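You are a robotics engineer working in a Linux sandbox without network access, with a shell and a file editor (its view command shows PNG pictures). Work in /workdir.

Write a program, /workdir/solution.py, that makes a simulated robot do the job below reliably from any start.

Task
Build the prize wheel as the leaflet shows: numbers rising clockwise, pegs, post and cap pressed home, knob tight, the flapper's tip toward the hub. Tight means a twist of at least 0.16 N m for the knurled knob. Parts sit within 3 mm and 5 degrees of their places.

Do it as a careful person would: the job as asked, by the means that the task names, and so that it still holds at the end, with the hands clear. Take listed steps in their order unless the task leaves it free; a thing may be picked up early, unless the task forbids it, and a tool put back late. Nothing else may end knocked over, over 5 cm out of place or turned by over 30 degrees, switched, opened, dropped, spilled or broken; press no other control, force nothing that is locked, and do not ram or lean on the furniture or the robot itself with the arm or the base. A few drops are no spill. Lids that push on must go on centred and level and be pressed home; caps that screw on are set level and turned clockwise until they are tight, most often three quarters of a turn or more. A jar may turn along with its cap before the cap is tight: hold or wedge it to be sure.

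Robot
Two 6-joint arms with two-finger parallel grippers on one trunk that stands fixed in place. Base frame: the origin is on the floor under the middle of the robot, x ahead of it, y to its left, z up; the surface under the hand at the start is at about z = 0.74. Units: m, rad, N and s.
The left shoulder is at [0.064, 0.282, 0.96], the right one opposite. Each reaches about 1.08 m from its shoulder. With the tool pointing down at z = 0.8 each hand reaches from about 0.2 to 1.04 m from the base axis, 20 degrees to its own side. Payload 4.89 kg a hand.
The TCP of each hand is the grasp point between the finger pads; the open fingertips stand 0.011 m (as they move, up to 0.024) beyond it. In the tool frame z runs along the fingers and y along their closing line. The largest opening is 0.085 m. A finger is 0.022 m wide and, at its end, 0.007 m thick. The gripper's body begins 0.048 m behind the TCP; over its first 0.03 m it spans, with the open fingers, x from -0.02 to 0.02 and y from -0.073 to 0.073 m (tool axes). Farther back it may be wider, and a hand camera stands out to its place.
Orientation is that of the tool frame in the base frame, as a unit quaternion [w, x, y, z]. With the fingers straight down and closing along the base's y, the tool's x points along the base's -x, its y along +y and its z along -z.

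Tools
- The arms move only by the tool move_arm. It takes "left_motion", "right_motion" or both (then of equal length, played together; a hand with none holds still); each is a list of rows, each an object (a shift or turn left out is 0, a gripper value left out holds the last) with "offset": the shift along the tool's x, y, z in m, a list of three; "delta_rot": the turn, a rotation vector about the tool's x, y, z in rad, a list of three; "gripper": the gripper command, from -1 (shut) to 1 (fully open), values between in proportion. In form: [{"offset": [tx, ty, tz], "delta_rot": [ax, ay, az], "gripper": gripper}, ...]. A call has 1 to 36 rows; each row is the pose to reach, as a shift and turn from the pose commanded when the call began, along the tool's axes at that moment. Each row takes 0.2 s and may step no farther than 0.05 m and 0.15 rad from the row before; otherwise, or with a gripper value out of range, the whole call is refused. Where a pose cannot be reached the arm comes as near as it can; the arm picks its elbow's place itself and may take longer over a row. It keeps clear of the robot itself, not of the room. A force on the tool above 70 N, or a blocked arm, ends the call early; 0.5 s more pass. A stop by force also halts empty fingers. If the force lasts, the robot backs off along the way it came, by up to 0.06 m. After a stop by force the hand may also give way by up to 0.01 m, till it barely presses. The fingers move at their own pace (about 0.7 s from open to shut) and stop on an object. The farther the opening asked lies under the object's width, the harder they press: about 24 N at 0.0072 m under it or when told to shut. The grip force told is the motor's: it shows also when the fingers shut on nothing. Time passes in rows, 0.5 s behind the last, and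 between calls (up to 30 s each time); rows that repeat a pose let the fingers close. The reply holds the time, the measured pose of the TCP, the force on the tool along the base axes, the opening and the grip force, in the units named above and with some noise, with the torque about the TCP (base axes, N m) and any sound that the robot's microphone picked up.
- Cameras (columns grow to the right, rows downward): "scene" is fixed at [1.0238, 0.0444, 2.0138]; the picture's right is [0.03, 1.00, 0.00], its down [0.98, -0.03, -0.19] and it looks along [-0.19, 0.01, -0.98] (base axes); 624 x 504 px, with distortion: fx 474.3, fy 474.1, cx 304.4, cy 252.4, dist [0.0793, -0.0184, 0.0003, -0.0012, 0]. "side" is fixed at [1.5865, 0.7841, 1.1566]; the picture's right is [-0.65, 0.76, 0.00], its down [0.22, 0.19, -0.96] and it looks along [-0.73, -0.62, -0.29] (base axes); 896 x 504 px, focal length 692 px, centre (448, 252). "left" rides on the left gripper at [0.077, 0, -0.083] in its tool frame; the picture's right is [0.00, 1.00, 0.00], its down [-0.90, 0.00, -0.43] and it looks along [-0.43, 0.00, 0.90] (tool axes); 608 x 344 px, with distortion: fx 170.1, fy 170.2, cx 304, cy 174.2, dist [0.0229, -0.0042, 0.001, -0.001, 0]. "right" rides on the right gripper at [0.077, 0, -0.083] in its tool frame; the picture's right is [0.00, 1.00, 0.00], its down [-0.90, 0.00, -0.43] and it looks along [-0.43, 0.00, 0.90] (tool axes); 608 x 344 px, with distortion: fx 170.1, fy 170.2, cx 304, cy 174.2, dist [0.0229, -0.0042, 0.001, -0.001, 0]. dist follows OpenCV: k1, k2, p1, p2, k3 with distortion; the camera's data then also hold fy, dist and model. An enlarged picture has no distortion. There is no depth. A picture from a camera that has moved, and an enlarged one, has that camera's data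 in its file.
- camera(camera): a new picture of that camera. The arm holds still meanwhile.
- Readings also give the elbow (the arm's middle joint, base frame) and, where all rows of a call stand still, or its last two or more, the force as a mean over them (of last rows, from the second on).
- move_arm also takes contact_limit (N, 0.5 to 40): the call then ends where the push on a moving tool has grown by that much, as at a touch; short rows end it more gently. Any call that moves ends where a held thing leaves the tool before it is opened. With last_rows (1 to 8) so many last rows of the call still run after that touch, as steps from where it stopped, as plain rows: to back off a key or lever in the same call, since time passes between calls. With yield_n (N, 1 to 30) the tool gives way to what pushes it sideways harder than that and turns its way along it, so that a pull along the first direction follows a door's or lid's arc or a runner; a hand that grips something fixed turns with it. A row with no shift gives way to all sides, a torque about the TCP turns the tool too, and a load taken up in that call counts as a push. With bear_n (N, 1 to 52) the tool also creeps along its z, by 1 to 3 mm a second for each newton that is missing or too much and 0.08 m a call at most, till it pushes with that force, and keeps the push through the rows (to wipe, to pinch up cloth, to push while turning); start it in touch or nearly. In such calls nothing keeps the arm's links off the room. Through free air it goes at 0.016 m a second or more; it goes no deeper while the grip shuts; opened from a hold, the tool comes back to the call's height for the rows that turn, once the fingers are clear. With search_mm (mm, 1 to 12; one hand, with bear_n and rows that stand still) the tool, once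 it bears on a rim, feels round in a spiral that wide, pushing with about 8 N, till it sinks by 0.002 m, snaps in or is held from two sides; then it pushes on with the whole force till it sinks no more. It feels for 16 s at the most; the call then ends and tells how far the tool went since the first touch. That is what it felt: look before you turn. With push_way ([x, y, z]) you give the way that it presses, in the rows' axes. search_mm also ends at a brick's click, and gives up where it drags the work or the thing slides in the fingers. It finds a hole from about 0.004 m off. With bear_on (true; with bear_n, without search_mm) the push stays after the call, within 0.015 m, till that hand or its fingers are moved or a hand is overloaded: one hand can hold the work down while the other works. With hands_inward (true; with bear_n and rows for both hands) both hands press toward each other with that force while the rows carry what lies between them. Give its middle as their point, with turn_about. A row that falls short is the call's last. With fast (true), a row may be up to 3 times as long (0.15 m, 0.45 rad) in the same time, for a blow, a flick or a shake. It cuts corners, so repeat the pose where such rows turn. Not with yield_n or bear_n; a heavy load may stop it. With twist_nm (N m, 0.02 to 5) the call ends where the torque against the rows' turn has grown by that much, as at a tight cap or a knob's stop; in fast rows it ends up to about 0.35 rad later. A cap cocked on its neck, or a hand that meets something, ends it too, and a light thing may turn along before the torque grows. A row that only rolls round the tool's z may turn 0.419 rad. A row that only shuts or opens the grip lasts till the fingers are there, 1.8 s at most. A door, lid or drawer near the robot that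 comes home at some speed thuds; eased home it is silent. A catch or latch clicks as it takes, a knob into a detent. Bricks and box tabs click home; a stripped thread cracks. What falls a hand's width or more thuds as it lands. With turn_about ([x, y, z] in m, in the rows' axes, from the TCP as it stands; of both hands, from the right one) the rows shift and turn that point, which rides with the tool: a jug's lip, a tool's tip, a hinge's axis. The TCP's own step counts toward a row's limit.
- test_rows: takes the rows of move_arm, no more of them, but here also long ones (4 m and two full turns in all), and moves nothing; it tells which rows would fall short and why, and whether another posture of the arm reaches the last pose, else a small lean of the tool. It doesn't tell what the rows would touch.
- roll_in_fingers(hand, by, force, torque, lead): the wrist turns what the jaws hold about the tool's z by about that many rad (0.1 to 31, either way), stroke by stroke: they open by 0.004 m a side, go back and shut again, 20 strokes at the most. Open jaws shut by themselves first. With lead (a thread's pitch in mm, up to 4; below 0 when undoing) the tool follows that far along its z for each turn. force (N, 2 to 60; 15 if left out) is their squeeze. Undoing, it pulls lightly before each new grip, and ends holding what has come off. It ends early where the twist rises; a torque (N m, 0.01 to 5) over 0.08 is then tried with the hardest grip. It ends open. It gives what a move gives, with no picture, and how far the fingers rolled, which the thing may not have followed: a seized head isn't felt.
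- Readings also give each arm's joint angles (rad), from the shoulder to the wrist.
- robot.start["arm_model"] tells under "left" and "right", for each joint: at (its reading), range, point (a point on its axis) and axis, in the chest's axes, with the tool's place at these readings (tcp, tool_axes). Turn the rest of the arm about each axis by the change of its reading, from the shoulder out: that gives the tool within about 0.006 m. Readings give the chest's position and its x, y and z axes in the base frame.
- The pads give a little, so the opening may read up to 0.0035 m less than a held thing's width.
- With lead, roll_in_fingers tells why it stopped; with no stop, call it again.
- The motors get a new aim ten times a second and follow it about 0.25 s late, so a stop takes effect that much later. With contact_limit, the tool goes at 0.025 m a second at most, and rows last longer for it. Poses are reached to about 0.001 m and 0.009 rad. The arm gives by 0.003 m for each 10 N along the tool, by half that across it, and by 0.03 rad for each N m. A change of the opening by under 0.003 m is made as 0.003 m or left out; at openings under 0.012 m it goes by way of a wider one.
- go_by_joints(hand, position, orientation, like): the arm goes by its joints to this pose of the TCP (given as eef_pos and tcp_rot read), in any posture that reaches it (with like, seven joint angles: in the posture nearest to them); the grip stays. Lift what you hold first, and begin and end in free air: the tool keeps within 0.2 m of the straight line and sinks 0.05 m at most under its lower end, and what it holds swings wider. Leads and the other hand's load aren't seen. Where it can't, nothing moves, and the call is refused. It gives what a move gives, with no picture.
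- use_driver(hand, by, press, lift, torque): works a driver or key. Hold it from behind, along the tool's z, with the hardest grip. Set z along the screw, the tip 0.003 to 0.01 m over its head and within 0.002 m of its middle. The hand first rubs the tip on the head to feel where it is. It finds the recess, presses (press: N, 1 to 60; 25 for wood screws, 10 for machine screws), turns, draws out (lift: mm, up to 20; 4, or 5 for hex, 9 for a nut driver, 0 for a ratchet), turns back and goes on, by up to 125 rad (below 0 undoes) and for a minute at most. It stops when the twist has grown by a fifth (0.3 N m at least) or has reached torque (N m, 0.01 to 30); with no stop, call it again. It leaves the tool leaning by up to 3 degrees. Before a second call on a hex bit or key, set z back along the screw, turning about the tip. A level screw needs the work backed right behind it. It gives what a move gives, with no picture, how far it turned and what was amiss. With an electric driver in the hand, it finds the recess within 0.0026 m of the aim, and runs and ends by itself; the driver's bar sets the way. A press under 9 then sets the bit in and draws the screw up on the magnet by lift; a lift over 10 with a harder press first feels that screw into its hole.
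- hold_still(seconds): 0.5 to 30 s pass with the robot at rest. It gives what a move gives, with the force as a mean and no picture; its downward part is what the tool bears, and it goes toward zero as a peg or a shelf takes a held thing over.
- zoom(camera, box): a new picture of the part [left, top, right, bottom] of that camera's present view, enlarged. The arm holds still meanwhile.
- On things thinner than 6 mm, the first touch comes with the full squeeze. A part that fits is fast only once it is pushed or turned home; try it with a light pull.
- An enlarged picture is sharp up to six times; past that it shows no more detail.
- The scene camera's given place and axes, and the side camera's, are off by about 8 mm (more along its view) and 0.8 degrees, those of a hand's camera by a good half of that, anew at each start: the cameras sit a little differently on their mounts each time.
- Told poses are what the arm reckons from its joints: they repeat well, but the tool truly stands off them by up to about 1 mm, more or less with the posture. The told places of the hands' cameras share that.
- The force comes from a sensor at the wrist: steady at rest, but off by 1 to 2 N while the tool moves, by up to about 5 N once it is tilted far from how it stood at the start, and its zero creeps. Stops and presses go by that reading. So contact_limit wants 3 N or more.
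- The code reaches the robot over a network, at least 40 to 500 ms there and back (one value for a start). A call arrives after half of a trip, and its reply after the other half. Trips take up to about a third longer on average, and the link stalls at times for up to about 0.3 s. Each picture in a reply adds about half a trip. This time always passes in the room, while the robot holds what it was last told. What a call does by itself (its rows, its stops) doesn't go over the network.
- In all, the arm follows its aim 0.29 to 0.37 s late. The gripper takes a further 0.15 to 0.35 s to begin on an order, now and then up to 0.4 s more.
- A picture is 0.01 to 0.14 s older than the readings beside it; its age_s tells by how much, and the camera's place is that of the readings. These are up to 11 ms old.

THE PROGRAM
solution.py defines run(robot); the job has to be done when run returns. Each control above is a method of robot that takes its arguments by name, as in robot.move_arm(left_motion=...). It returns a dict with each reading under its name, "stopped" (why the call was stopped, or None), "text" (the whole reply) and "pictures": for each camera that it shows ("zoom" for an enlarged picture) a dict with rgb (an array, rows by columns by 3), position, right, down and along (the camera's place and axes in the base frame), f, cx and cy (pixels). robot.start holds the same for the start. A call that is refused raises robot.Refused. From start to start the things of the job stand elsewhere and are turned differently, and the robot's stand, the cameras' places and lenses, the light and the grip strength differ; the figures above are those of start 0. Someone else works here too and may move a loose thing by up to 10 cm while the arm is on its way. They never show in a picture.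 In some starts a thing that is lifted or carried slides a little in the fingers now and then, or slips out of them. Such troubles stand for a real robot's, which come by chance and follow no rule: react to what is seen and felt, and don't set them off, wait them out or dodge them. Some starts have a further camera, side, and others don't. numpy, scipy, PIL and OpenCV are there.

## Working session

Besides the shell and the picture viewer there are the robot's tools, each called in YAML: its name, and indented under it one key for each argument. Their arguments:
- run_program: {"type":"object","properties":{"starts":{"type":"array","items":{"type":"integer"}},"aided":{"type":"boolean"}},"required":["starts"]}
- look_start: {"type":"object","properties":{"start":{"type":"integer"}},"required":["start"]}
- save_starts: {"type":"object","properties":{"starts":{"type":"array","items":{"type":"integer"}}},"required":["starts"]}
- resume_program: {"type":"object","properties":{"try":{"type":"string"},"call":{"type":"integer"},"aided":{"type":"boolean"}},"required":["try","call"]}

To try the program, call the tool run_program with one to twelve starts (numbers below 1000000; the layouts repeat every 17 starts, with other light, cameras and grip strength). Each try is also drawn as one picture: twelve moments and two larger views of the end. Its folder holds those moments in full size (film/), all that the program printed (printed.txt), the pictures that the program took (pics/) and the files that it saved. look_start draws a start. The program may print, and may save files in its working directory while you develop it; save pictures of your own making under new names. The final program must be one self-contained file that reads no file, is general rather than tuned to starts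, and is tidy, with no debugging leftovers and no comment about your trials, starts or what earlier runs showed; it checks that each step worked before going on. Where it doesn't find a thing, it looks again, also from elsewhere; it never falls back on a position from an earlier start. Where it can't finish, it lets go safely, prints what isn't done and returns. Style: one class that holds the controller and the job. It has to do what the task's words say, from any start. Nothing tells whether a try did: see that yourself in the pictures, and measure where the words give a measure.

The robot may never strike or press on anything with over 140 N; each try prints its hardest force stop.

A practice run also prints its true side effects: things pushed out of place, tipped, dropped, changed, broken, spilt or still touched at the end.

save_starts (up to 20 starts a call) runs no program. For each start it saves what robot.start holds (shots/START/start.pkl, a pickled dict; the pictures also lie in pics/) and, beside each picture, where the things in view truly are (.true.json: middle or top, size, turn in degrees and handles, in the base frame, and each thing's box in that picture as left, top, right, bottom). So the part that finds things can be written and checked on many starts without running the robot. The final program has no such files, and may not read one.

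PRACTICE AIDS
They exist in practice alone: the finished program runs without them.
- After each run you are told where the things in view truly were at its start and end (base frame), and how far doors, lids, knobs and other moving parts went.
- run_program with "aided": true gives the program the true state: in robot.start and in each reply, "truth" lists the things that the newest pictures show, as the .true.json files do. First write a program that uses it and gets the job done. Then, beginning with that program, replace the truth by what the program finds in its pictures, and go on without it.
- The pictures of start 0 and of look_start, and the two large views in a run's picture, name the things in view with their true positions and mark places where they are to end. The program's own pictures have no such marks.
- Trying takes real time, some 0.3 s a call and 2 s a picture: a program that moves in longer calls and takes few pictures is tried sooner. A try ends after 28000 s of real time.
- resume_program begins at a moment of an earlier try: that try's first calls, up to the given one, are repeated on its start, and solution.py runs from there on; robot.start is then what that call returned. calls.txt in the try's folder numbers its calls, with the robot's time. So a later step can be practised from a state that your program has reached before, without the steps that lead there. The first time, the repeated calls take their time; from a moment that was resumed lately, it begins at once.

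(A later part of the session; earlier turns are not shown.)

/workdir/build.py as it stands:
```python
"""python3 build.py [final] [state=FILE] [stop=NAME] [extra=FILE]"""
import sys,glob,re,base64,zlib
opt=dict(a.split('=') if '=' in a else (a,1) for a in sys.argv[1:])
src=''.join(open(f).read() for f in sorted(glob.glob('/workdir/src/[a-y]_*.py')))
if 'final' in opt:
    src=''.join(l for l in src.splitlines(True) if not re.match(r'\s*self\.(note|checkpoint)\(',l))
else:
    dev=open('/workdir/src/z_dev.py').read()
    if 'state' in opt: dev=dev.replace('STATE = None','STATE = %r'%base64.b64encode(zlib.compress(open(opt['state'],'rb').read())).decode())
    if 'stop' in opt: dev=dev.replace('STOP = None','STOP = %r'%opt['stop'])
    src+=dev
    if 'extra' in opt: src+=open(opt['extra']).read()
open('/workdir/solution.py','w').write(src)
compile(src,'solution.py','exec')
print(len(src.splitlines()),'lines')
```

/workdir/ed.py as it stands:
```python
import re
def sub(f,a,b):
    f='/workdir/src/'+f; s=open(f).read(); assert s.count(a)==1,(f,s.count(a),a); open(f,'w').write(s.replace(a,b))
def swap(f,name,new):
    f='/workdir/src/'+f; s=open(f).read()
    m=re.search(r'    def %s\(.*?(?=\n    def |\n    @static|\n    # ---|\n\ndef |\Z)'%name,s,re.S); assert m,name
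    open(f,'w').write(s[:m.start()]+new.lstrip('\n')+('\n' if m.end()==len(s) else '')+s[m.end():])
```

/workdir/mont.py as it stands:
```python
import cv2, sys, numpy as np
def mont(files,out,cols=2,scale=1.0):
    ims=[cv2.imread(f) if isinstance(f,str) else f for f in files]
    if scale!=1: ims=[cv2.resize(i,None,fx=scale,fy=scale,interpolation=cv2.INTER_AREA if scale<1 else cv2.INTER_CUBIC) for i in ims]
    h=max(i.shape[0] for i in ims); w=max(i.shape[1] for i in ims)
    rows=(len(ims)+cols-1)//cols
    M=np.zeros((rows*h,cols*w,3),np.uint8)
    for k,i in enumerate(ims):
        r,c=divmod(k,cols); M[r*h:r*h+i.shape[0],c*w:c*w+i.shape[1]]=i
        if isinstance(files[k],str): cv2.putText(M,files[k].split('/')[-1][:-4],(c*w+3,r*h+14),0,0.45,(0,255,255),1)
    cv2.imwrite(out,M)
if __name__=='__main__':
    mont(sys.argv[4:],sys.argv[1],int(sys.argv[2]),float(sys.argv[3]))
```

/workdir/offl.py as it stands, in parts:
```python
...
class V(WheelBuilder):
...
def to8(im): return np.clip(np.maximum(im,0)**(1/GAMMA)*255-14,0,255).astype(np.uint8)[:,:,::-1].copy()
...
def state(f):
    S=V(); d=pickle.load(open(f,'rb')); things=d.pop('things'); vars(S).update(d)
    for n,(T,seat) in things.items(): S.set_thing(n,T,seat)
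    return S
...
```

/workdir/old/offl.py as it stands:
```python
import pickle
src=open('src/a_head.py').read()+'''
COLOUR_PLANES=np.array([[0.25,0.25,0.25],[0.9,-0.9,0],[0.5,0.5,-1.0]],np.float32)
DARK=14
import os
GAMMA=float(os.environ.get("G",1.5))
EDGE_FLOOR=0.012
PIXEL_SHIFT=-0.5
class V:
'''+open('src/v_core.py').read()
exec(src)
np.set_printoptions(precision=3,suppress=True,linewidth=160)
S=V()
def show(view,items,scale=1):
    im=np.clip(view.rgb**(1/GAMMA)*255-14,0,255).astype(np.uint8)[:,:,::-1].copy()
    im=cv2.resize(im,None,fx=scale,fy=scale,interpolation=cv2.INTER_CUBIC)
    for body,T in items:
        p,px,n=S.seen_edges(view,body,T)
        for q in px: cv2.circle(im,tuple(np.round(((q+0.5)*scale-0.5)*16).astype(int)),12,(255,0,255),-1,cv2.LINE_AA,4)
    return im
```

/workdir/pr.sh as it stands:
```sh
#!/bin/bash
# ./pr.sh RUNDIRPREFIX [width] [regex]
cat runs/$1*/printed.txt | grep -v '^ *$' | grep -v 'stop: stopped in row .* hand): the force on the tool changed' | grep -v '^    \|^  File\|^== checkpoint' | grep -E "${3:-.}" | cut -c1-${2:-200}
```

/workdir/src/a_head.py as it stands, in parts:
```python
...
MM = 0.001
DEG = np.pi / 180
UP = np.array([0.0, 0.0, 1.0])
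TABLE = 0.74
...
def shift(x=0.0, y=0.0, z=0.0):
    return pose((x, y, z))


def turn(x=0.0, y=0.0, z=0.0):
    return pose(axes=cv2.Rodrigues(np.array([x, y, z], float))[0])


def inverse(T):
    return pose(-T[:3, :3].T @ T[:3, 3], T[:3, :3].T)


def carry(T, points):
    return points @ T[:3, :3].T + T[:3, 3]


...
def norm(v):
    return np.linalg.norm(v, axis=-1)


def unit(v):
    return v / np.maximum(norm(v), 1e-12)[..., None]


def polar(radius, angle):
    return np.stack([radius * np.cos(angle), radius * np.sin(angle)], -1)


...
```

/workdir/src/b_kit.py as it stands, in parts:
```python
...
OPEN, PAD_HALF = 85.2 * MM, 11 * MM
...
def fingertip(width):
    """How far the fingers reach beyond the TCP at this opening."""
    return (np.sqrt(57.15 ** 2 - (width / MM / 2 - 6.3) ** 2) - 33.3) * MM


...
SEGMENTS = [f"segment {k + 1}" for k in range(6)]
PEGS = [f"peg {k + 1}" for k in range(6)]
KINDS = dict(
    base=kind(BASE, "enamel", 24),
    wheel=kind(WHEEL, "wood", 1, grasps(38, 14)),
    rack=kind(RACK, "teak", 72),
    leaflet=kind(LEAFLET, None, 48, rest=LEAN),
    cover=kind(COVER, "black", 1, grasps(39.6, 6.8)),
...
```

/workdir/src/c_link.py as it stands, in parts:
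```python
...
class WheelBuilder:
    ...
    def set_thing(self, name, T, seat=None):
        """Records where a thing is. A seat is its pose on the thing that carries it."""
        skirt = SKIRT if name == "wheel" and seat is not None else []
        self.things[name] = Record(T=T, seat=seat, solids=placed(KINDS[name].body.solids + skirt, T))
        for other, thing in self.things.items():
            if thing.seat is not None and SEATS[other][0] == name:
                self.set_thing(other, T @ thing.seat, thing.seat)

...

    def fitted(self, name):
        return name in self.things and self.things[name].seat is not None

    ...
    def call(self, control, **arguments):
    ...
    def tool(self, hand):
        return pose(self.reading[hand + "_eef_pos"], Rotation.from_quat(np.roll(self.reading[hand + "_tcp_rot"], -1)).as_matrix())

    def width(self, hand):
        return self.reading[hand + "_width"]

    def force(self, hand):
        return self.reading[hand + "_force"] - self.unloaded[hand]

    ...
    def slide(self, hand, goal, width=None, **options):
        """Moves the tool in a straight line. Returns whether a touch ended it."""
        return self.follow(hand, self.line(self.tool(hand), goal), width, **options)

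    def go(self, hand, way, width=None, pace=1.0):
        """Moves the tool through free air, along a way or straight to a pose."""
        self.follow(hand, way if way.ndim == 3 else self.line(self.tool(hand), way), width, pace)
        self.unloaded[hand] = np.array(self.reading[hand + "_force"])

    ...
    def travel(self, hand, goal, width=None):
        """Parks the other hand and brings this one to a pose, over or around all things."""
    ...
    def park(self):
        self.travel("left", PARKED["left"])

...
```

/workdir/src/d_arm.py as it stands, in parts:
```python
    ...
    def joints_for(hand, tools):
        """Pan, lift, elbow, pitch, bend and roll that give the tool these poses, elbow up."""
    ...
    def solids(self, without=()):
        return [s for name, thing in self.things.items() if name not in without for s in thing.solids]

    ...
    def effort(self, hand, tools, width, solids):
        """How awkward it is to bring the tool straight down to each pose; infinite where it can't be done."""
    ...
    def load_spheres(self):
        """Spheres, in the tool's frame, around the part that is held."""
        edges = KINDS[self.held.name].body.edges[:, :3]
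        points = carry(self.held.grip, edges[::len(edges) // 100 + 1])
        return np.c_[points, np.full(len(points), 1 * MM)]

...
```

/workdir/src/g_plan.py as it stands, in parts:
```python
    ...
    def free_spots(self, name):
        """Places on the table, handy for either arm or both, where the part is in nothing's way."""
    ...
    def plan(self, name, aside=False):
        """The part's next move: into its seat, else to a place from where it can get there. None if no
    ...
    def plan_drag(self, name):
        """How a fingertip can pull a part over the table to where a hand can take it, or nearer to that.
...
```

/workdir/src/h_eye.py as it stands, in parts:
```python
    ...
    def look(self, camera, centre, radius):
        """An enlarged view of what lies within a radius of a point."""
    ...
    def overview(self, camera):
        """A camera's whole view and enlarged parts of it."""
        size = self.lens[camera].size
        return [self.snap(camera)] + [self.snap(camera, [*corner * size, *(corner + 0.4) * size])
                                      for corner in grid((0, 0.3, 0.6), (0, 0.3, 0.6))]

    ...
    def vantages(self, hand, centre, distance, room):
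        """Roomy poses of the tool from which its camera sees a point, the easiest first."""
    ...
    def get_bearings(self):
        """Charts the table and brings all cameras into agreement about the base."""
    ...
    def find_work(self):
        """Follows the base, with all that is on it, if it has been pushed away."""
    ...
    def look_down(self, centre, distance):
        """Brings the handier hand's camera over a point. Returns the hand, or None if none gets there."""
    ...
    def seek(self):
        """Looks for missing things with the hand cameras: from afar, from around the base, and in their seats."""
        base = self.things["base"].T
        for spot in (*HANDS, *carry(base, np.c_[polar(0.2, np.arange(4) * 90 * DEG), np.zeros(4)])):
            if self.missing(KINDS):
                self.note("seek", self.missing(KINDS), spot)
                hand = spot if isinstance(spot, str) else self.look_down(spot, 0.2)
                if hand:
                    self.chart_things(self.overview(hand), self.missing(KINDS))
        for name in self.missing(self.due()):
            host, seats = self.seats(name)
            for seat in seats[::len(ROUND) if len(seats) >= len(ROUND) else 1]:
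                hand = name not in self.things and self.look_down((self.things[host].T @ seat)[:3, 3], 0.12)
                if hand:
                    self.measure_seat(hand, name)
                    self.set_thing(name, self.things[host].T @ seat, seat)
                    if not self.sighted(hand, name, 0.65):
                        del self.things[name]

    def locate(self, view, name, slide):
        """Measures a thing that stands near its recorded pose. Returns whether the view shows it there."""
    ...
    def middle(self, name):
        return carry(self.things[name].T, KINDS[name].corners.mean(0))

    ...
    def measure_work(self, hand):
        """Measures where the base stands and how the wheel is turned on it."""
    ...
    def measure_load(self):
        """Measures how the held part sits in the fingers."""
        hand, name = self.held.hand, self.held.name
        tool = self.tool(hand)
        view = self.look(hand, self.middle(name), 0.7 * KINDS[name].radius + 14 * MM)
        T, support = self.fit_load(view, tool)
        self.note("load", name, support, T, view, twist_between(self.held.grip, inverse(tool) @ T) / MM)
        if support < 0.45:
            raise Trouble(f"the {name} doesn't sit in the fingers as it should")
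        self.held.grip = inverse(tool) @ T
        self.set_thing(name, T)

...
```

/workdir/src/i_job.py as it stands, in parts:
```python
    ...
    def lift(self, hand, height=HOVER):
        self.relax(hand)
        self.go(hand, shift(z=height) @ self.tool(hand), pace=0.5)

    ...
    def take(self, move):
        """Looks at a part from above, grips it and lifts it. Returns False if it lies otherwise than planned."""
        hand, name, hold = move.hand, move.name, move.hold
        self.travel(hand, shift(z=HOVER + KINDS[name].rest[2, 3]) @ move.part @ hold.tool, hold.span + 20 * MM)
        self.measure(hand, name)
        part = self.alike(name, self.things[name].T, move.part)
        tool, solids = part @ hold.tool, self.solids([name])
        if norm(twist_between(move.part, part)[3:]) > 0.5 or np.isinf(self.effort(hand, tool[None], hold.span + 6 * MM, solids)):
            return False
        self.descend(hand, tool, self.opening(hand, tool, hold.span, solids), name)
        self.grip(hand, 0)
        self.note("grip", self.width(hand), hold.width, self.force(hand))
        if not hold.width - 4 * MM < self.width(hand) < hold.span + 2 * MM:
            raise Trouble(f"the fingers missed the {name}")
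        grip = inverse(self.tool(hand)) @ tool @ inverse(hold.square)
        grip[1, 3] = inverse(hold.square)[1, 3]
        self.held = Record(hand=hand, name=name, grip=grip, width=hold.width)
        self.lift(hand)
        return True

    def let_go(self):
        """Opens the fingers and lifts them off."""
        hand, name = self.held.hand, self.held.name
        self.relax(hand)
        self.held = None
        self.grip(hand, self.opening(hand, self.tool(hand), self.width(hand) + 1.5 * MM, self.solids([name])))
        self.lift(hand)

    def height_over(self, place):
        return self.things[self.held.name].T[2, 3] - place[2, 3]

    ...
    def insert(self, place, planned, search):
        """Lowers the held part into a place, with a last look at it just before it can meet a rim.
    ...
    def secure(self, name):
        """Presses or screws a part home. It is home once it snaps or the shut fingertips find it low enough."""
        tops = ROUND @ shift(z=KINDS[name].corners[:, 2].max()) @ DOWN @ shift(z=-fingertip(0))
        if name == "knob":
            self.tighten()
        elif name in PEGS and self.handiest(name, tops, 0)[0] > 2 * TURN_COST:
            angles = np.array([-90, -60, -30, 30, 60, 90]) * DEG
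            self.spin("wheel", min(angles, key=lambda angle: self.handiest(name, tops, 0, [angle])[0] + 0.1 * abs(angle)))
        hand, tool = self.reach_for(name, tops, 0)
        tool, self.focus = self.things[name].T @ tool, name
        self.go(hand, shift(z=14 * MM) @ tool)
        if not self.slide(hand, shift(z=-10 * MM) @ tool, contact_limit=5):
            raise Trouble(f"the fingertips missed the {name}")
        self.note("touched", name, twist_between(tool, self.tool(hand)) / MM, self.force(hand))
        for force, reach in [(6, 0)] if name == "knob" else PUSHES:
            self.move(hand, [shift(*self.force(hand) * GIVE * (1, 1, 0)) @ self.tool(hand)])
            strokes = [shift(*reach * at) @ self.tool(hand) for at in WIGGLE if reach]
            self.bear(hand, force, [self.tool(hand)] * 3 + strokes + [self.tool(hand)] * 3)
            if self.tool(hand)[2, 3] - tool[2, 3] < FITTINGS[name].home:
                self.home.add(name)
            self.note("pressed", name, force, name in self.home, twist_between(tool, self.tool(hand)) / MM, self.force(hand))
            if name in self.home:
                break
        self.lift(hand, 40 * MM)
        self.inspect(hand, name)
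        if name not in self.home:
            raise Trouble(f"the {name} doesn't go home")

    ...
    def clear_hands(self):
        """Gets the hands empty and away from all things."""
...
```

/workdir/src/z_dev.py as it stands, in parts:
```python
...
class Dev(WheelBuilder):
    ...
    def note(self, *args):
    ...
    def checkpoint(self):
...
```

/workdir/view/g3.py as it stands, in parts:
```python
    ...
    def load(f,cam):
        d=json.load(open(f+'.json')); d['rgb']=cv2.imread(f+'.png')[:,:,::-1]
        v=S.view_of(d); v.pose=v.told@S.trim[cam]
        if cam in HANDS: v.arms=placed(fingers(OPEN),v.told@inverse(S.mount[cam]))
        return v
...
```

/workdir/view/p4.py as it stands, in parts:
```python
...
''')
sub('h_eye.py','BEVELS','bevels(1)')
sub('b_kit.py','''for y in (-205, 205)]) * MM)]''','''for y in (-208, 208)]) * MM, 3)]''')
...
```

View /tmp/m.png

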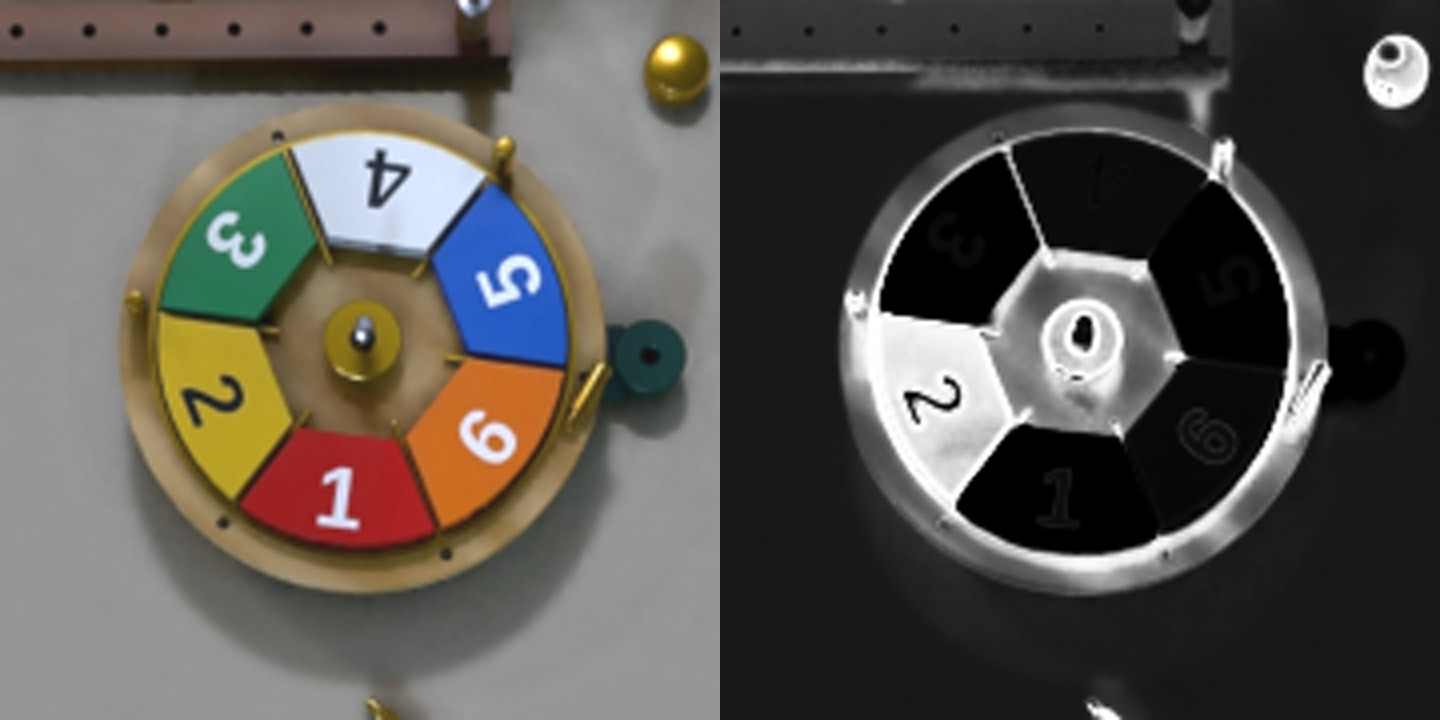

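```bash
cd /workdir; python3 - <<'EOF'
from ed import *
sub('h_eye.py',"        if support < 0.45:\n","        if support < 0.6:\n")
sub('i_job.py','''        self.held = Record(hand=hand, name=name, grip=grip, width=hold.width)
        self.lift(hand)
        return True
''','''        self.held = Record(hand=hand, name=name, grip=grip, width=hold.width)
        if self.fitted("wheel"):
            self.draw_out(hand)
        self.lift(hand)
        return True

    def draw_out(self, hand):
        """Draws the held part out from under the wheel, if it reaches under its rim."""
        points = carry(self.tool(hand), self.load_spheres()[:, :3]) - self.things["wheel"].T[:3, 3]
        depth = KINDS["wheel"].radius + 3 * MM - norm(points[points[:, 2] < 0, :2]).min(initial=1)
        if depth > 0:
            self.lift(hand, 5 * MM)
            self.go(hand, shift(*1.2 * depth * unit(points.mean(0)[:2])) @ self.tool(hand), pace=0.5)
''')
sub('i_job.py','''        if not self.slide(hand, shift(z=-10 * MM) @ tool, contact_limit=5):
            raise''','''        if not self.slide(hand, shift(z=-10 * MM) @ tool, contact_limit=5):
            self.forget(name)
            raise''')
sub('h_eye.py','''                del self.things[name]
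                self.home.discard(name)
''','''                self.forget(name)
''')
sub('c_link.py','''    def fitted(self, name):''','''    def forget(self, name):
        self.things.pop(name, None)
        self.home.discard(name)

    def fitted(self, name):''')
sub('c_link.py','''                del self.things[name]
''','''                self.forget(name)
''')
sub('h_eye.py','''                        del self.things[name]
''','''                        self.forget(name)
''')
EOF
cat > view/collect.py <<'EOF'


class Collector(Dev):
    def throw(self, name, on_work):
        rng = self.rng
        for _ in range(2):
            move = self.plan(name, aside=True) if name in self.things else None
            if not move or hasattr(move, "step"):
                return
            if name == "post":
                pass
            if self.take(move):
                break
        else:
            return
        hand, centre = move.hand, self.things["base"].T[:3, 3]
        for _ in range(300):
            if on_work:
                spot = centre[:2] + polar(0.1 * rng.random() ** 0.5, rng.random() * 7)
            else:
                spots = self.free_spots(name)
                spot = spots[rng.integers(len(spots))]
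            way = polar(1, rng.random() * 7)
            mid = self.middle(name)
            goal = shift(*spot, TABLE + (0.11 if on_work else 0.07) + 0.04 * rng.random()) @ turn(z=rng.normal() * 0.6) @ shift(*-mid) @ self.tool(hand)
            tools = np.array([shift(*way * k * 0.03) @ goal for k in range(-4, 3)])
            if self.effort(hand, tools, 0.07, self.solids([name])).max() < 1.5:
                break
        self.travel(hand, tools[0])
        width, self.held = self.width(hand), None
        self.forget(name)
        rows = self.rows(hand, list(tools[1:]) + [tools[-1]])
        for row in rows[1:]:
            row["gripper"] = float(np.clip(2 * (width + 0.012) / OPEN - 1, -1, 1))
        self.call("move_arm", **{hand + "_motion": rows})
        print("thrown", name, spot, way)

    def record(self, tag):
        self.park()
        self.find_work()
        centre = self.things["base"].T[:3, 3] + 45 * MM * UP
        views = dict(scene=self.overview("scene"))
        truth = [self.truth]
        views["close"] = [self.look("scene", centre, 0.14)]
        truth.append(self.truth)
        hand = self.look_down(centre, 0.16)
        self.measure_work(hand)
        tools = self.vantages(hand, centre, 0.16, 40 * MM)
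        chosen = [0]
        for _ in range(3):
            eyes = (tools @ self.mount[hand])[:, :3, 3]
            chosen.append(np.min([norm(eyes - eyes[k]) for k in chosen], 0).argmax())
        views["hand"] = []
        for k in sorted(chosen, key=lambda k: self.joints_for(hand, tools[k])[5]):
            self.travel(hand, tools[k], OPEN)
            views["hand"].append(self.look(hand, centre, 0.125))
            truth.append(self.truth)
        keep = {k: [{**vars(v), "rgb": v.rgb.astype(np.float16)} for v in vs] for k, vs in views.items()}
        pickle.dump((keep, {n: (t.T, t.seat) for n, t in self.things.items()}, self.table, truth), open("set_%s.pkl" % tag, "wb"))
        self.checkpoint()

    def next_move(self):
        if self.table is None:
            self.get_bearings()
            self.rng = np.random.default_rng(int(self.things["base"].T[0, 3] * 1e6))
            self.mode = MODES[round(self.robot.start["left_eef_pos"][0] * 1e4) % len(MODES)] if 0 else None
            far = max(self.things[p].T[0, 3] for p in PEGS if p in self.things) > 0.99
            self.limit = SEGMENTS[5] if far or self.things["base"].T[0, 3] > 0.75 else SEGMENTS[2]
            self.queue = [(p, True) for p in PEGS] + [("record", "pegs")] + [(n, False) for n in ("cap", "knob", "flapper", "post")] + [("record", "small")] + [("cover", True), ("record", "cover")]
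            if self.limit == SEGMENTS[2]:
                self.queue = [(SEGMENTS[3], True), ("record", "s4"), (SEGMENTS[4], True), (SEGMENTS[5], True), ("record", "s6")] + self.queue[2:]
        if not self.fitted(self.limit):
            return super().next_move()
        while self.queue:
            name, how = self.queue.pop(0)
            try:
                self.record(how) if name == "record" else self.throw(name, how)
            except Trouble as trouble:
                print("trouble", name, trouble)
                self.clear_hands()
        raise KeyboardInterrupt


Dev = Collector
EOF
python3 - <<'EOF'
import pickle,numpy as np
for s in range(17):
    G=pickle.load(open(f'/workdir/survey/layout{s}.pkl','rb')); print(s,G['base'][:2,3].round(2),end='; ')
EOF
python3 build.py extra=view/collect.py
```

```text
0 [ 0.74 -0.04]; 1 [ 0.61 -0.01]; 2 [ 0.79 -0.14]; 3 [ 0.69 -0.04]; 4 [ 0.79 -0.14]; 5 [ 0.74 -0.04]; 6 [ 0.79 -0.14]; 7 [ 0.79 -0.09]; 8 [ 0.74 -0.14]; 9 [ 0.84 -0.14]; 10 [ 0.79 -0.04]; 11 [ 0.84 -0.14]; 12 [ 0.74 -0.09]; 13 [ 0.74 -0.04]; 14 [ 0.79 -0.09]; 15 [ 0.74 -0.19]; 16 [ 0.74 -0.14]; 1929 lines
```

run_program:
  starts: [77,74,80,71]
  aided: true

```text
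start 77: the program ran to its end; ended at 1093 s after 649 calls; force stops 0; side effects: none; picture: runs/030_start77/film.png
truly, at the start (base frame, m): thrust bearing middle [0.991, -0.019, 0.745], turned -81.0 degrees; wooden wheel middle [0.918, -0.498, 0.752], turned -18.0 degrees; red segment middle [0.826, 0.111, 0.746], turned -89.0 degrees; yellow segment middle [0.668, 0.29, 0.746], turned -16.0 degrees; green segment middle [0.845, 0.319, 0.746], turned 87.0 degrees; white segment middle [1.039, 0.219, 0.746], turned -9.0 degrees; blue segment middle [0.964, 0.07, 0.746], turned -172.0 degrees; orange segment middle [0.933, 0.198, 0.746], turned 106.0 degrees; hub cover middle [0.666, -0.574, 0.748], turned 56.0 degrees; red flapper middle [0.72, 0.162, 0.745], turned -40.0 degrees; brass peg middle [0.738, -0.269, 0.745], turned -112.0 degrees; brass peg middle [0.654, -0.453, 0.745], turned -113.0 degrees; brass peg middle [0.667, -0.371, 0.745], turned 85.0 degrees; brass peg middle [0.593, -0.464, 0.745], turned -94.0 degrees; brass peg middle [1.02, -0.126, 0.745], turned 44.0 degrees; brass peg middle [0.645, -0.238, 0.745], turned 133.0 degrees
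truly, at the end (base frame, m): thrust bearing middle [0.841, -0.14, 0.767], turned -81.0 degrees; wooden wheel middle [0.84, -0.14, 0.784], turned -104.0 degrees; red segment middle [0.91, -0.119, 0.79], turned 106.0 degrees; yellow segment middle [0.893, -0.19, 0.79], turned 46.0 degrees; green segment middle [0.823, -0.21, 0.79], turned -14.0 degrees; white segment middle [0.771, -0.161, 0.79], turned -74.0 degrees; blue segment middle [0.788, -0.091, 0.79], turned -133.0 degrees; orange segment middle [0.857, -0.071, 0.79], turned 167.0 degrees; hub cover middle [0.875, -0.31, 0.748], turned 19.0 degrees; red flapper middle [0.62, 0.365, 0.745], turned -26.0 degrees; brass peg middle [0.866, -0.158, 0.789], turned -84.0 degrees; brass peg middle [0.709, -0.113, 0.745], turned -71.0 degrees; brass peg middle [0.737, -0.249, 0.745], turned 110.0 degrees; brass peg middle [0.704, -0.34, 0.745], turned 138.0 degrees; brass peg middle [0.813, -0.295, 0.745], turned -40.0 degrees; brass peg middle [0.772, -0.119, 0.801], turned 56.0 degrees
 [0.64 0.16] [-0.77 -0.64]
[597 1029s] work wheel 0.8729 (839.7 -140.4 31.5 h-13.7 t0.0)
[610 1037s] locate wheel 0.9796 (839.8 -140.0 31.5 h-13.7 t0.0) v089
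== checkpoint 618 real 1043
[620 1054s] locate cover 0.9673 (665.5 -574.3 0.2 h0.0 t0.0) v090
[622 1057s] at grasp [ 0.09  0.08  0.71 -3.87  1.04  3.55] [ 0.  -0.1 -0.6]
[623 1059s] grip 0.0399 0.0396 [-0.1 -0.1 -0.5]
thrown cover [ 0.8  -0.23] [-0.85  0.52]
[628 1071s] work wheel 0.8954 (839.7 -140.2 31.5 h-13.7 t0.0)
[641 1079s] locate wheel 0.9754 (839.7 -140.0 31.4 h-13.8 t0.0) v091
== checkpoint 649 real 1086
real 1086 s, 649 calls

start 74: the program ran to its end; ended at 837 s after 511 calls; force stops 0; side effects: none; picture: runs/030_start74/film.png
truly, at the start (base frame, m): thrust bearing middle [0.653, 0.111, 0.745], turned -78.0 degrees; wooden wheel middle [0.82, -0.474, 0.752], turned 84.0 degrees; red segment middle [0.911, 0.077, 0.746], turned 167.0 degrees; yellow segment middle [0.555, 0.198, 0.746], turned -64.0 degrees; green segment middle [0.847, 0.216, 0.746], turned -19.0 degrees; white segment middle [0.686, 0.203, 0.746], turned -17.0 degrees; blue segment middle [1.002, 0.364, 0.746], turned -14.0 degrees; orange segment middle [1.036, 0.174, 0.746], turned 97.0 degrees; hub cover middle [0.595, -0.476, 0.748], turned 112.0 degrees; red flapper middle [0.795, 0.104, 0.745], turned -69.0 degrees; brass peg middle [0.666, -0.08, 0.745], turned 93.0 degrees; brass peg middle [0.704, 0.066, 0.745], turned 81.0 degrees; brass peg middle [0.607, -0.039, 0.745], turned -126.0 degrees; brass peg middle [0.591, 0.047, 0.745], turned 158.0 degrees; brass peg middle [0.741, 0.063, 0.745], turned -80.0 degrees; brass peg middle [0.726, 0.12, 0.745], turned -157.0 degrees
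truly, at the end (base frame, m): thrust bearing middle [0.79, -0.14, 0.767], turned -110.0 degrees; wooden wheel middle [0.79, -0.14, 0.784], turned 53.0 degrees; red segment middle [0.861, -0.149, 0.79], turned 83.0 degrees; yellow segment middle [0.818, -0.207, 0.79], turned 23.0 degrees; green segment middle [0.747, -0.198, 0.79], turned -37.0 degrees; white segment middle [0.719, -0.132, 0.79], turned -97.0 degrees; blue segment middle [0.763, -0.074, 0.79], turned -157.0 degrees; orange segment middle [0.834, -0.082, 0.79], turned 143.0 degrees; hub cover middle [0.754, -0.154, 0.821], turned 94.0 degrees; red flapper middle [0.662, 0.144, 0.745], turned 175.0 degrees; brass peg middle [0.666, -0.08, 0.745], turned 93.0 degrees; brass peg middle [0.578, -0.138, 0.745], turned 6.0 degrees; brass peg middle [0.999, 0.023, 0.745], turned 24.0 degrees; brass peg middle [0.84, 0.013, 0.745], turned 68.0 degrees; brass peg middle [0.781, 0.143, 0.745], turned -173.0 degrees; brass peg middle [0.75, -0.096, 0.801], turned -171.0 degrees
0.3]
thrown flapper [0.62 0.29] [0.6 0.8]
[459 765s] work wheel 0.9591 (789.6 -140.1 31.4 h22.9 t0.0)
[472 775s] locate wheel 0.9713 (789.5 -139.9 31.4 h22.8 t0.0) v062
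== checkpoint 480 real 746
[482 794s] locate cover 0.988 (594.7 -475.6 0.1 h0.0 t0.0) v063
[484 798s] at grasp [-0.67  0.19  0.49  0.26  1.98  0.93] [ 0.6  0.3 -1.1]
[485 800s] grip 0.0396 0.0396 [ 0.8  0.6 -1.4]
thrown cover [ 0.79 -0.21] [ 0.51 -0.86]
[490 812s] work wheel 0.7561 (789.5 -140.2 31.5 h22.8 t0.0)
[503 821s] locate wheel 0.6955 (789.5 -139.9 31.4 h22.8 t0.0) v064
== checkpoint 511 real 785
real 785 s, 511 calls

start 80: the program ran to its end; ended at 608 s after 368 calls; force stops 0; side effects: none; picture: runs/030_start80/film.png
truly, at the start (base frame, m): thrust bearing middle [1.028, 0.039, 0.745], turned 48.0 degrees; wooden wheel middle [0.753, -0.474, 0.752], turned 41.0 degrees; red segment middle [0.578, 0.413, 0.746], turned 43.0 degrees; yellow segment middle [0.703, 0.361, 0.746], turned -80.0 degrees; green segment middle [0.867, 0.447, 0.746], turned -52.0 degrees; white segment middle [0.473, 0.272, 0.746], turned 81.0 degrees; blue segment middle [0.777, 0.215, 0.746], turned -124.0 degrees; orange segment middle [0.659, 0.149, 0.746], turned -135.0 degrees; hub cover middle [0.484, -0.449, 0.748], turned 142.0 degrees; red flapper middle [0.593, 0.253, 0.745], turned 40.0 degrees; brass peg middle [0.632, -0.215, 0.745], turned -26.0 degrees; brass peg middle [0.895, -0.109, 0.745], turned 162.0 degrees; brass peg middle [0.615, -0.09, 0.745], turned -75.0 degrees; brass peg middle [0.579, 0.018, 0.745], turned -170.0 degrees; brass peg middle [0.723, -0.27, 0.745], turned 125.0 degrees; brass peg middle [0.522, -0.336, 0.745], turned 18.0 degrees
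truly, at the end (base frame, m): thrust bearing middle [0.74, -0.09, 0.767], turned 48.0 degrees; wooden wheel middle [0.74, -0.09, 0.784], turned 70.0 degrees; red segment middle [0.715, -0.158, 0.79], turned -20.0 degrees; yellow segment middle [0.669, -0.103, 0.79], turned -79.0 degrees; green segment middle [0.694, -0.035, 0.79], turned -140.0 degrees; white segment middle [0.602, -0.09, 0.757], turned 91.0 degrees; blue segment middle [0.793, -0.062, 0.793], turned -63.0 degrees; orange segment middle [0.819, -0.108, 0.799], turned -138.0 degrees; hub cover middle [0.71, -0.067, 0.821], turned -145.0 degrees; red flapper middle [0.669, -0.232, 0.747], turned -10.0 degrees; brass peg middle [0.651, -0.153, 0.745], turned 34.0 degrees; brass peg middle [0.57, 0.078, 0.745], turned 29.0 degrees; brass peg middle [0.625, 0.005, 0.745], turned 32.0 degrees; brass peg middle [0.579, 0.018, 0.745], turned -170.0 degrees; brass peg middle [0.69, -0.122, 0.801], turned 37.0 degrees; brass peg middle [0.606, -0.032, 0.745], turned -42.0 degrees
0.1  0.7]
thrown post [0.43 0.22] [ 0.98 -0.22]
[316 549s] work wheel 0.8643 (739.6 -90.1 31.5 h100.1 t0.0)
[329 555s] locate wheel 0.9462 (739.6 -90.0 31.4 h100.1 t0.0) v046
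== checkpoint 337 real 508
[339 573s] locate cover 0.9799 (483.0 -448.7 0.1 h0.0 t0.0) v047
[341 576s] at grasp [ 0.37 -0.44  0.16  2.63 -3.62  3.24] [0.2 0.5 0.1]
[342 578s] grip 0.0396 0.0396 [0.2 0.  0.2]
thrown cover [ 0.68 -0.06] [-0.86  0.51]
[347 589s] work wheel 0.765 (739.8 -90.1 31.5 h100.1 t0.0)
[360 595s] locate wheel 0.7943 (739.6 -90.1 31.3 h100.1 t0.0) v048
== checkpoint 368 real 551
real 551 s, 368 calls

start 71: the program ran to its end; ended at 529 s after 339 calls; force stops 0; side effects: none; picture: runs/030_start71/film.png
truly, at the start (base frame, m): thrust bearing middle [0.604, 0.272, 0.745], turned 124.0 degrees; wooden wheel middle [0.815, -0.356, 0.752], turned 45.0 degrees; red segment middle [0.695, 0.282, 0.746], turned 70.0 degrees; yellow segment middle [0.545, 0.463, 0.746], turned -15.0 degrees; green segment middle [0.889, 0.33, 0.746], turned -174.0 degrees; white segment middle [0.438, 0.269, 0.746], turned 66.0 degrees; blue segment middle [0.767, 0.446, 0.746], turned -41.0 degrees; orange segment middle [0.904, 0.123, 0.746], turned 104.0 degrees; hub cover middle [0.504, -0.427, 0.748], turned 161.0 degrees; red flapper middle [0.67, 0.424, 0.745], turned -178.0 degrees; brass peg middle [0.593, -0.328, 0.745], turned -154.0 degrees; brass peg middle [0.494, -0.079, 0.745], turned 46.0 degrees; brass peg middle [0.492, -0.101, 0.745], turned -161.0 degrees; brass peg middle [0.531, -0.312, 0.745], turned -33.0 degrees; brass peg middle [0.622, 0.164, 0.745], turned -46.0 degrees; brass peg middle [0.528, 0.077, 0.745], turned 81.0 degrees
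truly, at the end (base frame, m): thrust bearing middle [0.69, -0.04, 0.767], turned 88.0 degrees; wooden wheel middle [0.69, -0.04, 0.784], turned 60.0 degrees; red segment middle [0.653, -0.102, 0.79], turned -30.0 degrees; yellow segment middle [0.618, -0.04, 0.79], turned -91.0 degrees; green segment middle [0.655, 0.022, 0.79], turned -150.0 degrees; white segment middle [0.711, -0.044, 0.809], turned 64.0 degrees; blue segment middle [0.645, -0.219, 0.746], turned 3.0 degrees; orange segment middle [0.65, -0.077, 0.802], turned 111.0 degrees; hub cover middle [0.679, 0.05, 0.804], turned 165.0 degrees; red flapper middle [0.442, 0.296, 0.745], turned 170.0 degrees; brass peg middle [0.628, -0.417, 0.745], turned 113.0 degrees; brass peg middle [0.495, -0.079, 0.745], turned -43.0 degrees; brass peg middle [0.577, -0.096, 0.745], turned 100.0 degrees; brass peg middle [0.531, -0.312, 0.745], turned -33.0 degrees; brass peg middle [0.636, 0.178, 0.745], turned -138.0 degrees; brass peg middle [0.727, -0.155, 0.745], turned 145.0 degrees
.1  0.3]
thrown post [0.62 0.11] [-0.7   0.71]
[287 471s] work wheel 0.449 (666.3 -31.2 31.2 h90.0 t0.0)
[300 476s] locate wheel 0.9148 (690.5 -39.7 31.1 h89.9 t0.0) v046
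== checkpoint 308 real 456
[310 494s] locate cover 0.9905 (504.4 -427.0 0.0 h0.0 t0.0) v047
[312 497s] at grasp [ 0.45 -0.42 -0.58 -2.92  8.46 -1.06] [-0.2 -0.5  0. ]
[313 498s] grip 0.0399 0.0396 [-0.4 -0.3  0. ]
thrown cover [ 0.65 -0.01] [-0.48 -0.88]
[318 510s] work wheel 0.401 (667.4 -26.7 31.2 h89.9 t0.0)
[331 516s] locate wheel 0.8143 (690.1 -40.0 31.2 h89.7 t0.0) v048
== checkpoint 339 real 500
real 500 s, 339 calls
```

```bash
cd /workdir; ./pr.sh 030_start77 170 | sed -n '1,/plan wheel/p' | tail -32; ./pr.sh 030_start77 170 'thrown|trouble|Setback|DROP'; cat > view/i0.py <<'EOF'
import sys,re; sys.path.insert(0,'/workdir')
from offl import *
def load_set(f):
    keep,things,table,truth=pickle.load(open(f,'rb'))
    S=V(); S.table=table
    for n,(t,seat) in things.items(): S.set_thing(n,t,seat)
    views={k:[Record(**{**v,'rgb':v['rgb'].astype(np.float32)}) for v in vs] for k,vs in keep.items()}
    return S,views,truth
EOF
cat > view/i1.py <<'EOF'
from i0 import *
ims=[]
for r in ['77','74','80','71']:
    for tag in ['s6','pegs','cover']:
        f=f'runs/030_start{r}/set_{tag}.pkl'
        if os.path.exists(f):
            S,views,truth=load_set(f); ims.append(cv2.resize(to8(views['close'][0].rgb),None,fx=0.62,fy=0.62))
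while len(ims)%4: ims.append(ims[0]*0)
cv2.imwrite('/tmp/m.png',np.vstack([np.hstack(ims[k:k+4]) for k in range(0,len(ims),4)]))
EOF
python3 view/i1.py
```

```text
[185 314s] plan peg 2 right DRAG [-0.03 -0.03] cost 7.2
[187 332s] locate peg 2 0.7905 (1006.5 -141.3 5.0 h39.5 t90.0) v018
[194 346s] work base 0.9478 (839.6 -139.9 0.1 h89.7 t0.0)
[195 346s] locate leaflet 1 (611.9 -118.1 -0.3 h0.0 t61.0) v019
[205 346s] plan peg 2 right DRAG [-0.03 -0.03] cost 7.1
[207 364s] locate peg 2 0.7528 (1005.6 -141.6 4.9 h38.3 t90.0) v020
[214 379s] work base 0.9529 (839.6 -139.9 0.1 h89.7 t0.0)
[215 379s] locate leaflet 1 (611.7 -118.1 -0.3 h0.0 t61.0) v021
[225 379s] plan peg 2 right DRAG [-0.03 -0.03] cost 7.1
[227 397s] locate peg 2 0.8632 (1005.3 -141.6 4.9 h38.1 t90.0) v022
[234 412s] work base 0.9496 (839.6 -139.9 0.1 h89.7 t0.0)
[235 412s] locate leaflet 1 (611.7 -118.1 -0.3 h0.0 t61.0) v023
[245 412s] seek ['peg 6'] left
[255 412s] plan peg 2 right DRAG [-0.04 -0.03] cost 7.1
[257 435s] locate peg 2 0.8175 (1005.6 -143.0 4.9 h35.2 t90.0) v024
[264 450s] work base 0.9402 (839.6 -139.9 0.1 h89.7 t0.0)
[265 450s] locate leaflet 1 (611.7 -118.1 -0.3 h0.0 t61.0) v025
[275 450s] seek ['peg 6'] left
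[285 450s] plan peg 2 right DRAG [-0.04 -0.03] cost 7.0
[287 474s] locate peg 2 0.8483 (1005.8 -143.0 4.9 h35.3 t90.0) v026
[294 489s] work base 0.9456 (839.6 -139.8 0.1 h89.7 t0.0)
[295 489s] locate leaflet 1 (611.7 -118.1 -0.4 h0.0 t61.0) v027
[305 489s] plan peg 2 right DRAG [-0.04 -0.03] cost 7.0
[307 508s] locate peg 2 0.8824 (1005.7 -143.3 4.9 h35.1 t90.0) v028
[314 523s] work base 0.9417 (839.6 -139.9 0.1 h89.7 t0.0)
[315 523s] locate leaflet 1 (611.7 -118.1 -0.4 h0.0 t61.0) v029
[325 523s] plan peg 2 right rough tilt -38 w10 cost 5.3 turn 0 [ 0.73 -0.41]
[327 543s] locate peg 2 0.8052 (1005.3 -143.4 4.9 h35.0 t90.0) v030
[329 547s] at grasp [-0.06  0.03  1.07  2.61  2.21 -6.42] [-0.5  0.  -0.4]
[330 548s] grip 0.01 0.01 [-0.4 -0.4  0.3]
[333 555s] laid peg 2 0.05735
[335 558s] plan wheel right  tilt 0 w38 cost 0.0 turn 0 
thrown peg 1 [ 0.76 -0.09] [0.86 0.52]
thrown peg 2 [ 0.85 -0.22] [0.47 0.88]
thrown peg 3 [ 0.83 -0.23] [0.95 0.32]
thrown peg 4 [ 0.82 -0.2 ] [0.93 0.37]
thrown peg 5 [ 0.75 -0.13] [-0.39  0.92]
thrown peg 6 [ 0.79 -0.22] [-0.73 -0.68]
thrown cap [0.48 0.22] [-0.53 -0.85]
thrown knob [0.6  0.22] [ 0.86 -0.51]
thrown flapper [0.64 0.38] [0.96 0.28]
thrown post [0.64 0.16] [-0.77 -0.64]
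thrown cover [ 0.8  -0.23] [-0.85  0.52]
```

View /tmp/m.png

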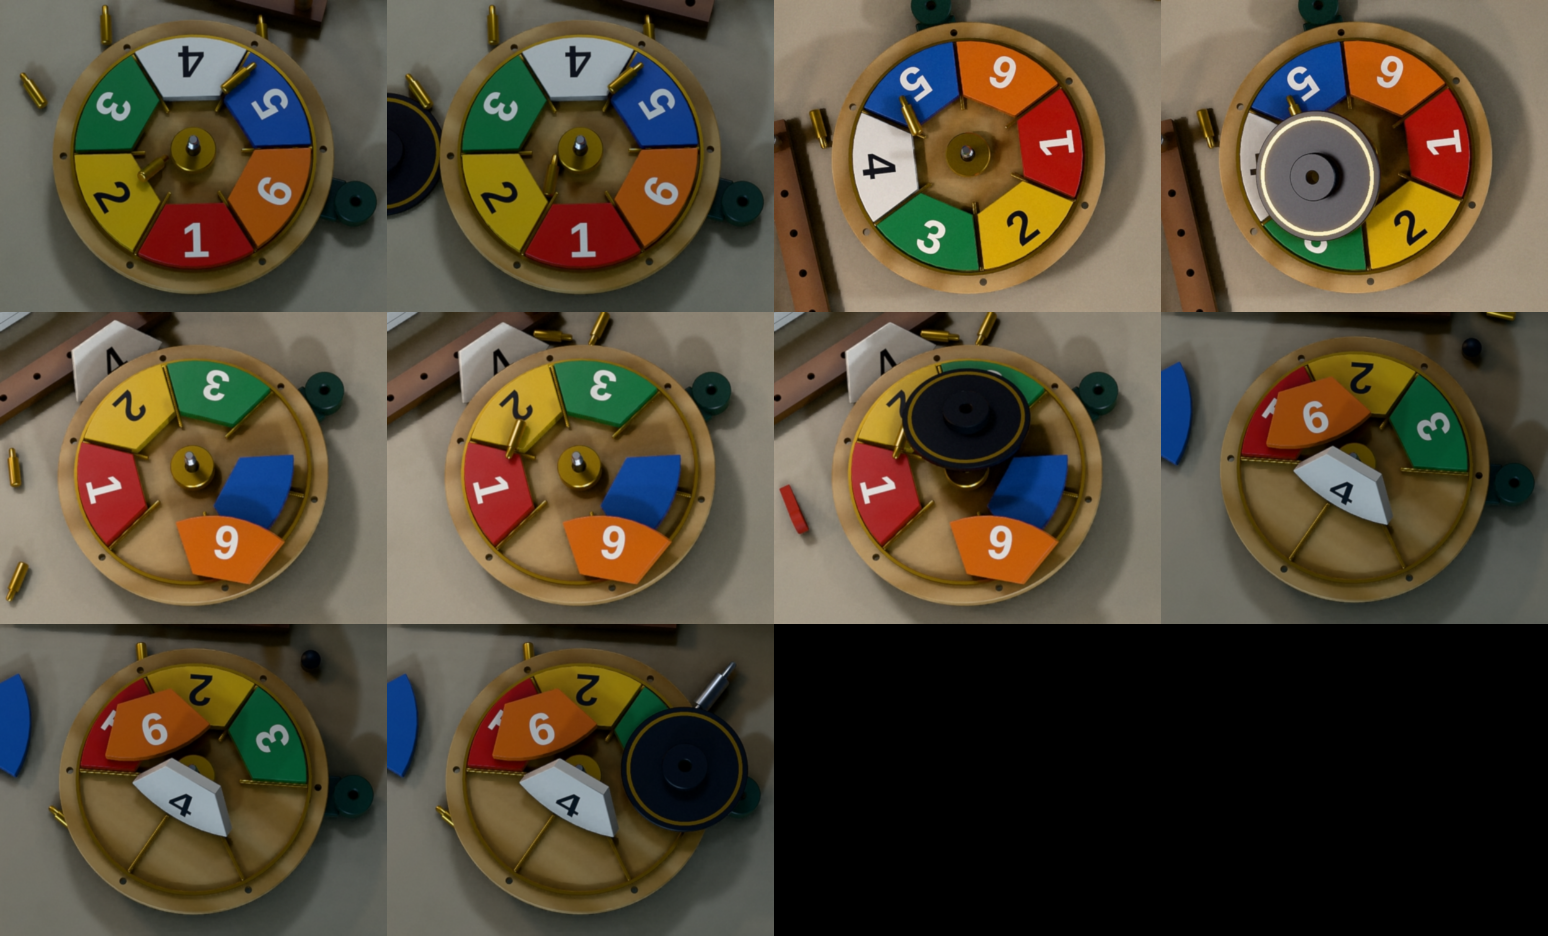

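```bash
cd /workdir; ./pr.sh 030_start77 170 'plan|locate peg' | head -24;  sed -n '186,194p' runs/030_start77/calls.txt | cut -c1-700
```

```text
[43 68s] plan bearing left  tilt -35 w48 cost 1.1 turn 0 
[58 108s] plan peg 2 right DRAG [-0.05 -0.05] cost 7.6
[61 120s] locate peg 2 0.8049 (1006.8 -138.2 4.9 h43.6 t90.0) v006
[79 135s] plan peg 2 right DRAG [-0.05 -0.05] cost 7.5
[81 155s] locate peg 2 0.769 (1007.0 -138.9 5.0 h42.5 t90.0) v008
[99 170s] plan peg 2 right DRAG [-0.05 -0.05] cost 7.5
[101 189s] locate peg 2 0.7557 (1006.4 -139.2 5.0 h42.3 t90.0) v010
[121 207s] plan peg 2 right DRAG [-0.05 -0.05] cost 7.4
[123 226s] locate peg 2 0.8069 (1006.2 -139.4 5.0 h41.8 t90.0) v012
[142 242s] plan peg 2 right DRAG [-0.05 -0.05] cost 7.3
[144 261s] locate peg 2 0.7511 (1005.5 -139.9 4.9 h41.8 t90.0) v014
[164 279s] plan peg 2 right DRAG [-0.05 -0.05] cost 7.4
[166 297s] locate peg 2 0.7658 (1006.6 -141.1 5.0 h39.8 t90.0) v016
[185 314s] plan peg 2 right DRAG [-0.03 -0.03] cost 7.2
[187 332s] locate peg 2 0.7905 (1006.5 -141.3 5.0 h39.5 t90.0) v018
[205 346s] plan peg 2 right DRAG [-0.03 -0.03] cost 7.1
[207 364s] locate peg 2 0.7528 (1005.6 -141.6 4.9 h38.3 t90.0) v020
[225 379s] plan peg 2 right DRAG [-0.03 -0.03] cost 7.1
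[227 397s] locate peg 2 0.8632 (1005.3 -141.6 4.9 h38.1 t90.0) v022
[255 412s] plan peg 2 right DRAG [-0.04 -0.03] cost 7.1
[257 435s] locate peg 2 0.8175 (1005.6 -143.0 4.9 h35.2 t90.0) v024
[285 450s] plan peg 2 right DRAG [-0.04 -0.03] cost 7.0
[287 474s] locate peg 2 0.8483 (1005.8 -143.0 4.9 h35.3 t90.0) v026
[305 489s] plan peg 2 right DRAG [-0.04 -0.03] cost 7.0
186 331.6 s move_arm
187 331.8 s zoom
188 334.0 s move_arm
189 335.8 s move_arm
190 337.8 s move_arm
191 339.6 s move_arm
192 341.4 s move_arm
193 346.4 s move_arm
194 346.6 s zoom
```

```bash
cd /workdir; ls runs/030_start77/ | head -30; cat > view/i2.py <<'EOF'
from i0 import *
S=state('runs/030_start77/state0058.pkl')
m=S.plan_drag('peg 2'); T=S.things['peg 2'].T
print(T[:3,3],S.middle('peg 2'),T[:3,2]); print(m.tool, m.step[:2,3], np.arccos(-m.tool[2,2])/DEG)
tip=fingertip(0)
for s in(-1,1): print(carry(m.tool,np.array([s*PAD_HALF,0,tip])), carry(inverse(T)@m.tool,np.array([s*PAD_HALF,0,tip]))/MM)
print(S.joints_for('right',m.tool))
EOF
python3 view/i2.py; python3 mont.py /tmp/m.png 2 1 runs/030_start77/v006*.jpg runs/030_start77/v030*.jpg
```

```text
calls.txt
film
film.png
pics
printed.txt
set_cover.pkl
set_pegs.pkl
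set_small.pkl
solution.py
state0001.pkl
state0058.pkl
state0079.pkl
state0099.pkl
state0121.pkl
state0142.pkl
state0164.pkl
state0185.pkl
state0205.pkl
state0225.pkl
state0255.pkl
state0285.pkl
state0305.pkl
state0325.pkl
state0335.pkl
state0351.pkl
state0367.pkl
state0384.pkl
state0399.pkl
state0415.pkl
state0424.pkl
[ 1.007 -0.139  0.745] [ 1.019 -0.128  0.745] [0.709 0.705 0.   ]
[[-0.781 -0.259  0.568  1.011]
 [-0.209  0.966  0.152 -0.131]
 [-0.588  0.    -0.809  0.775]
 [ 0.     0.     0.     1.   ]] [-0.05  -0.049] 36.0
[ 1.033 -0.125  0.763] [-17.778  -7.817  27.871]
[ 1.015 -0.13   0.75 ] [-4.847  1.035 12.43 ]
[ 0.142  1.277  0.744 -0.625  1.501 -0.097]
```

View /tmp/m.png

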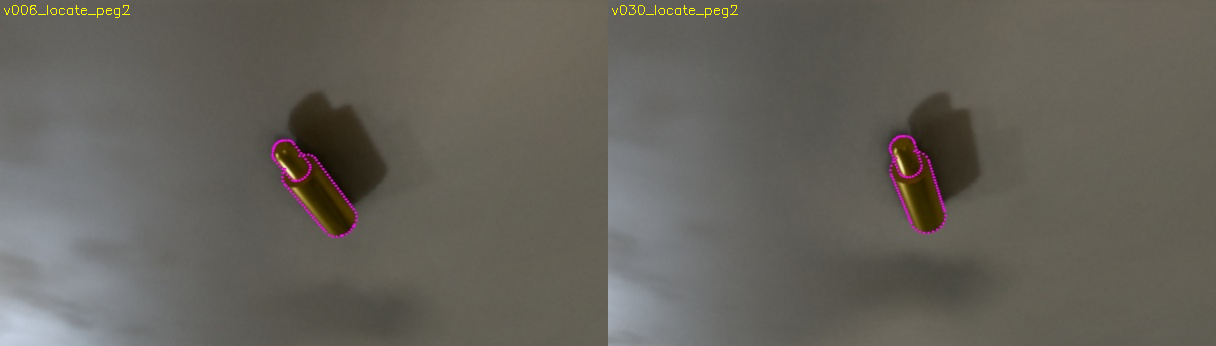

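```bash
cd /workdir; cat > view/dragdbg.py <<'EOF'


class Dbg(Dev):
    drags = 0
    def move(self, hand, tools, width=None, **options):
        out = super().move(hand, tools, width, **options)
        if options:
            self.note("moved", options, self.tool(hand), self.force(hand), self.unloaded[hand], self.reading["text"][:300])
        return out

    def drag(self, move):
        self.note("tool", move.tool)
        super().drag(move)
        self.note("peg", self.things[move.name].T)
        raise KeyboardInterrupt


Dev = Dbg
EOF
python3 build.py state=runs/030_start77/state0058.pkl extra=view/dragdbg.py
```

```text
1863 lines
```

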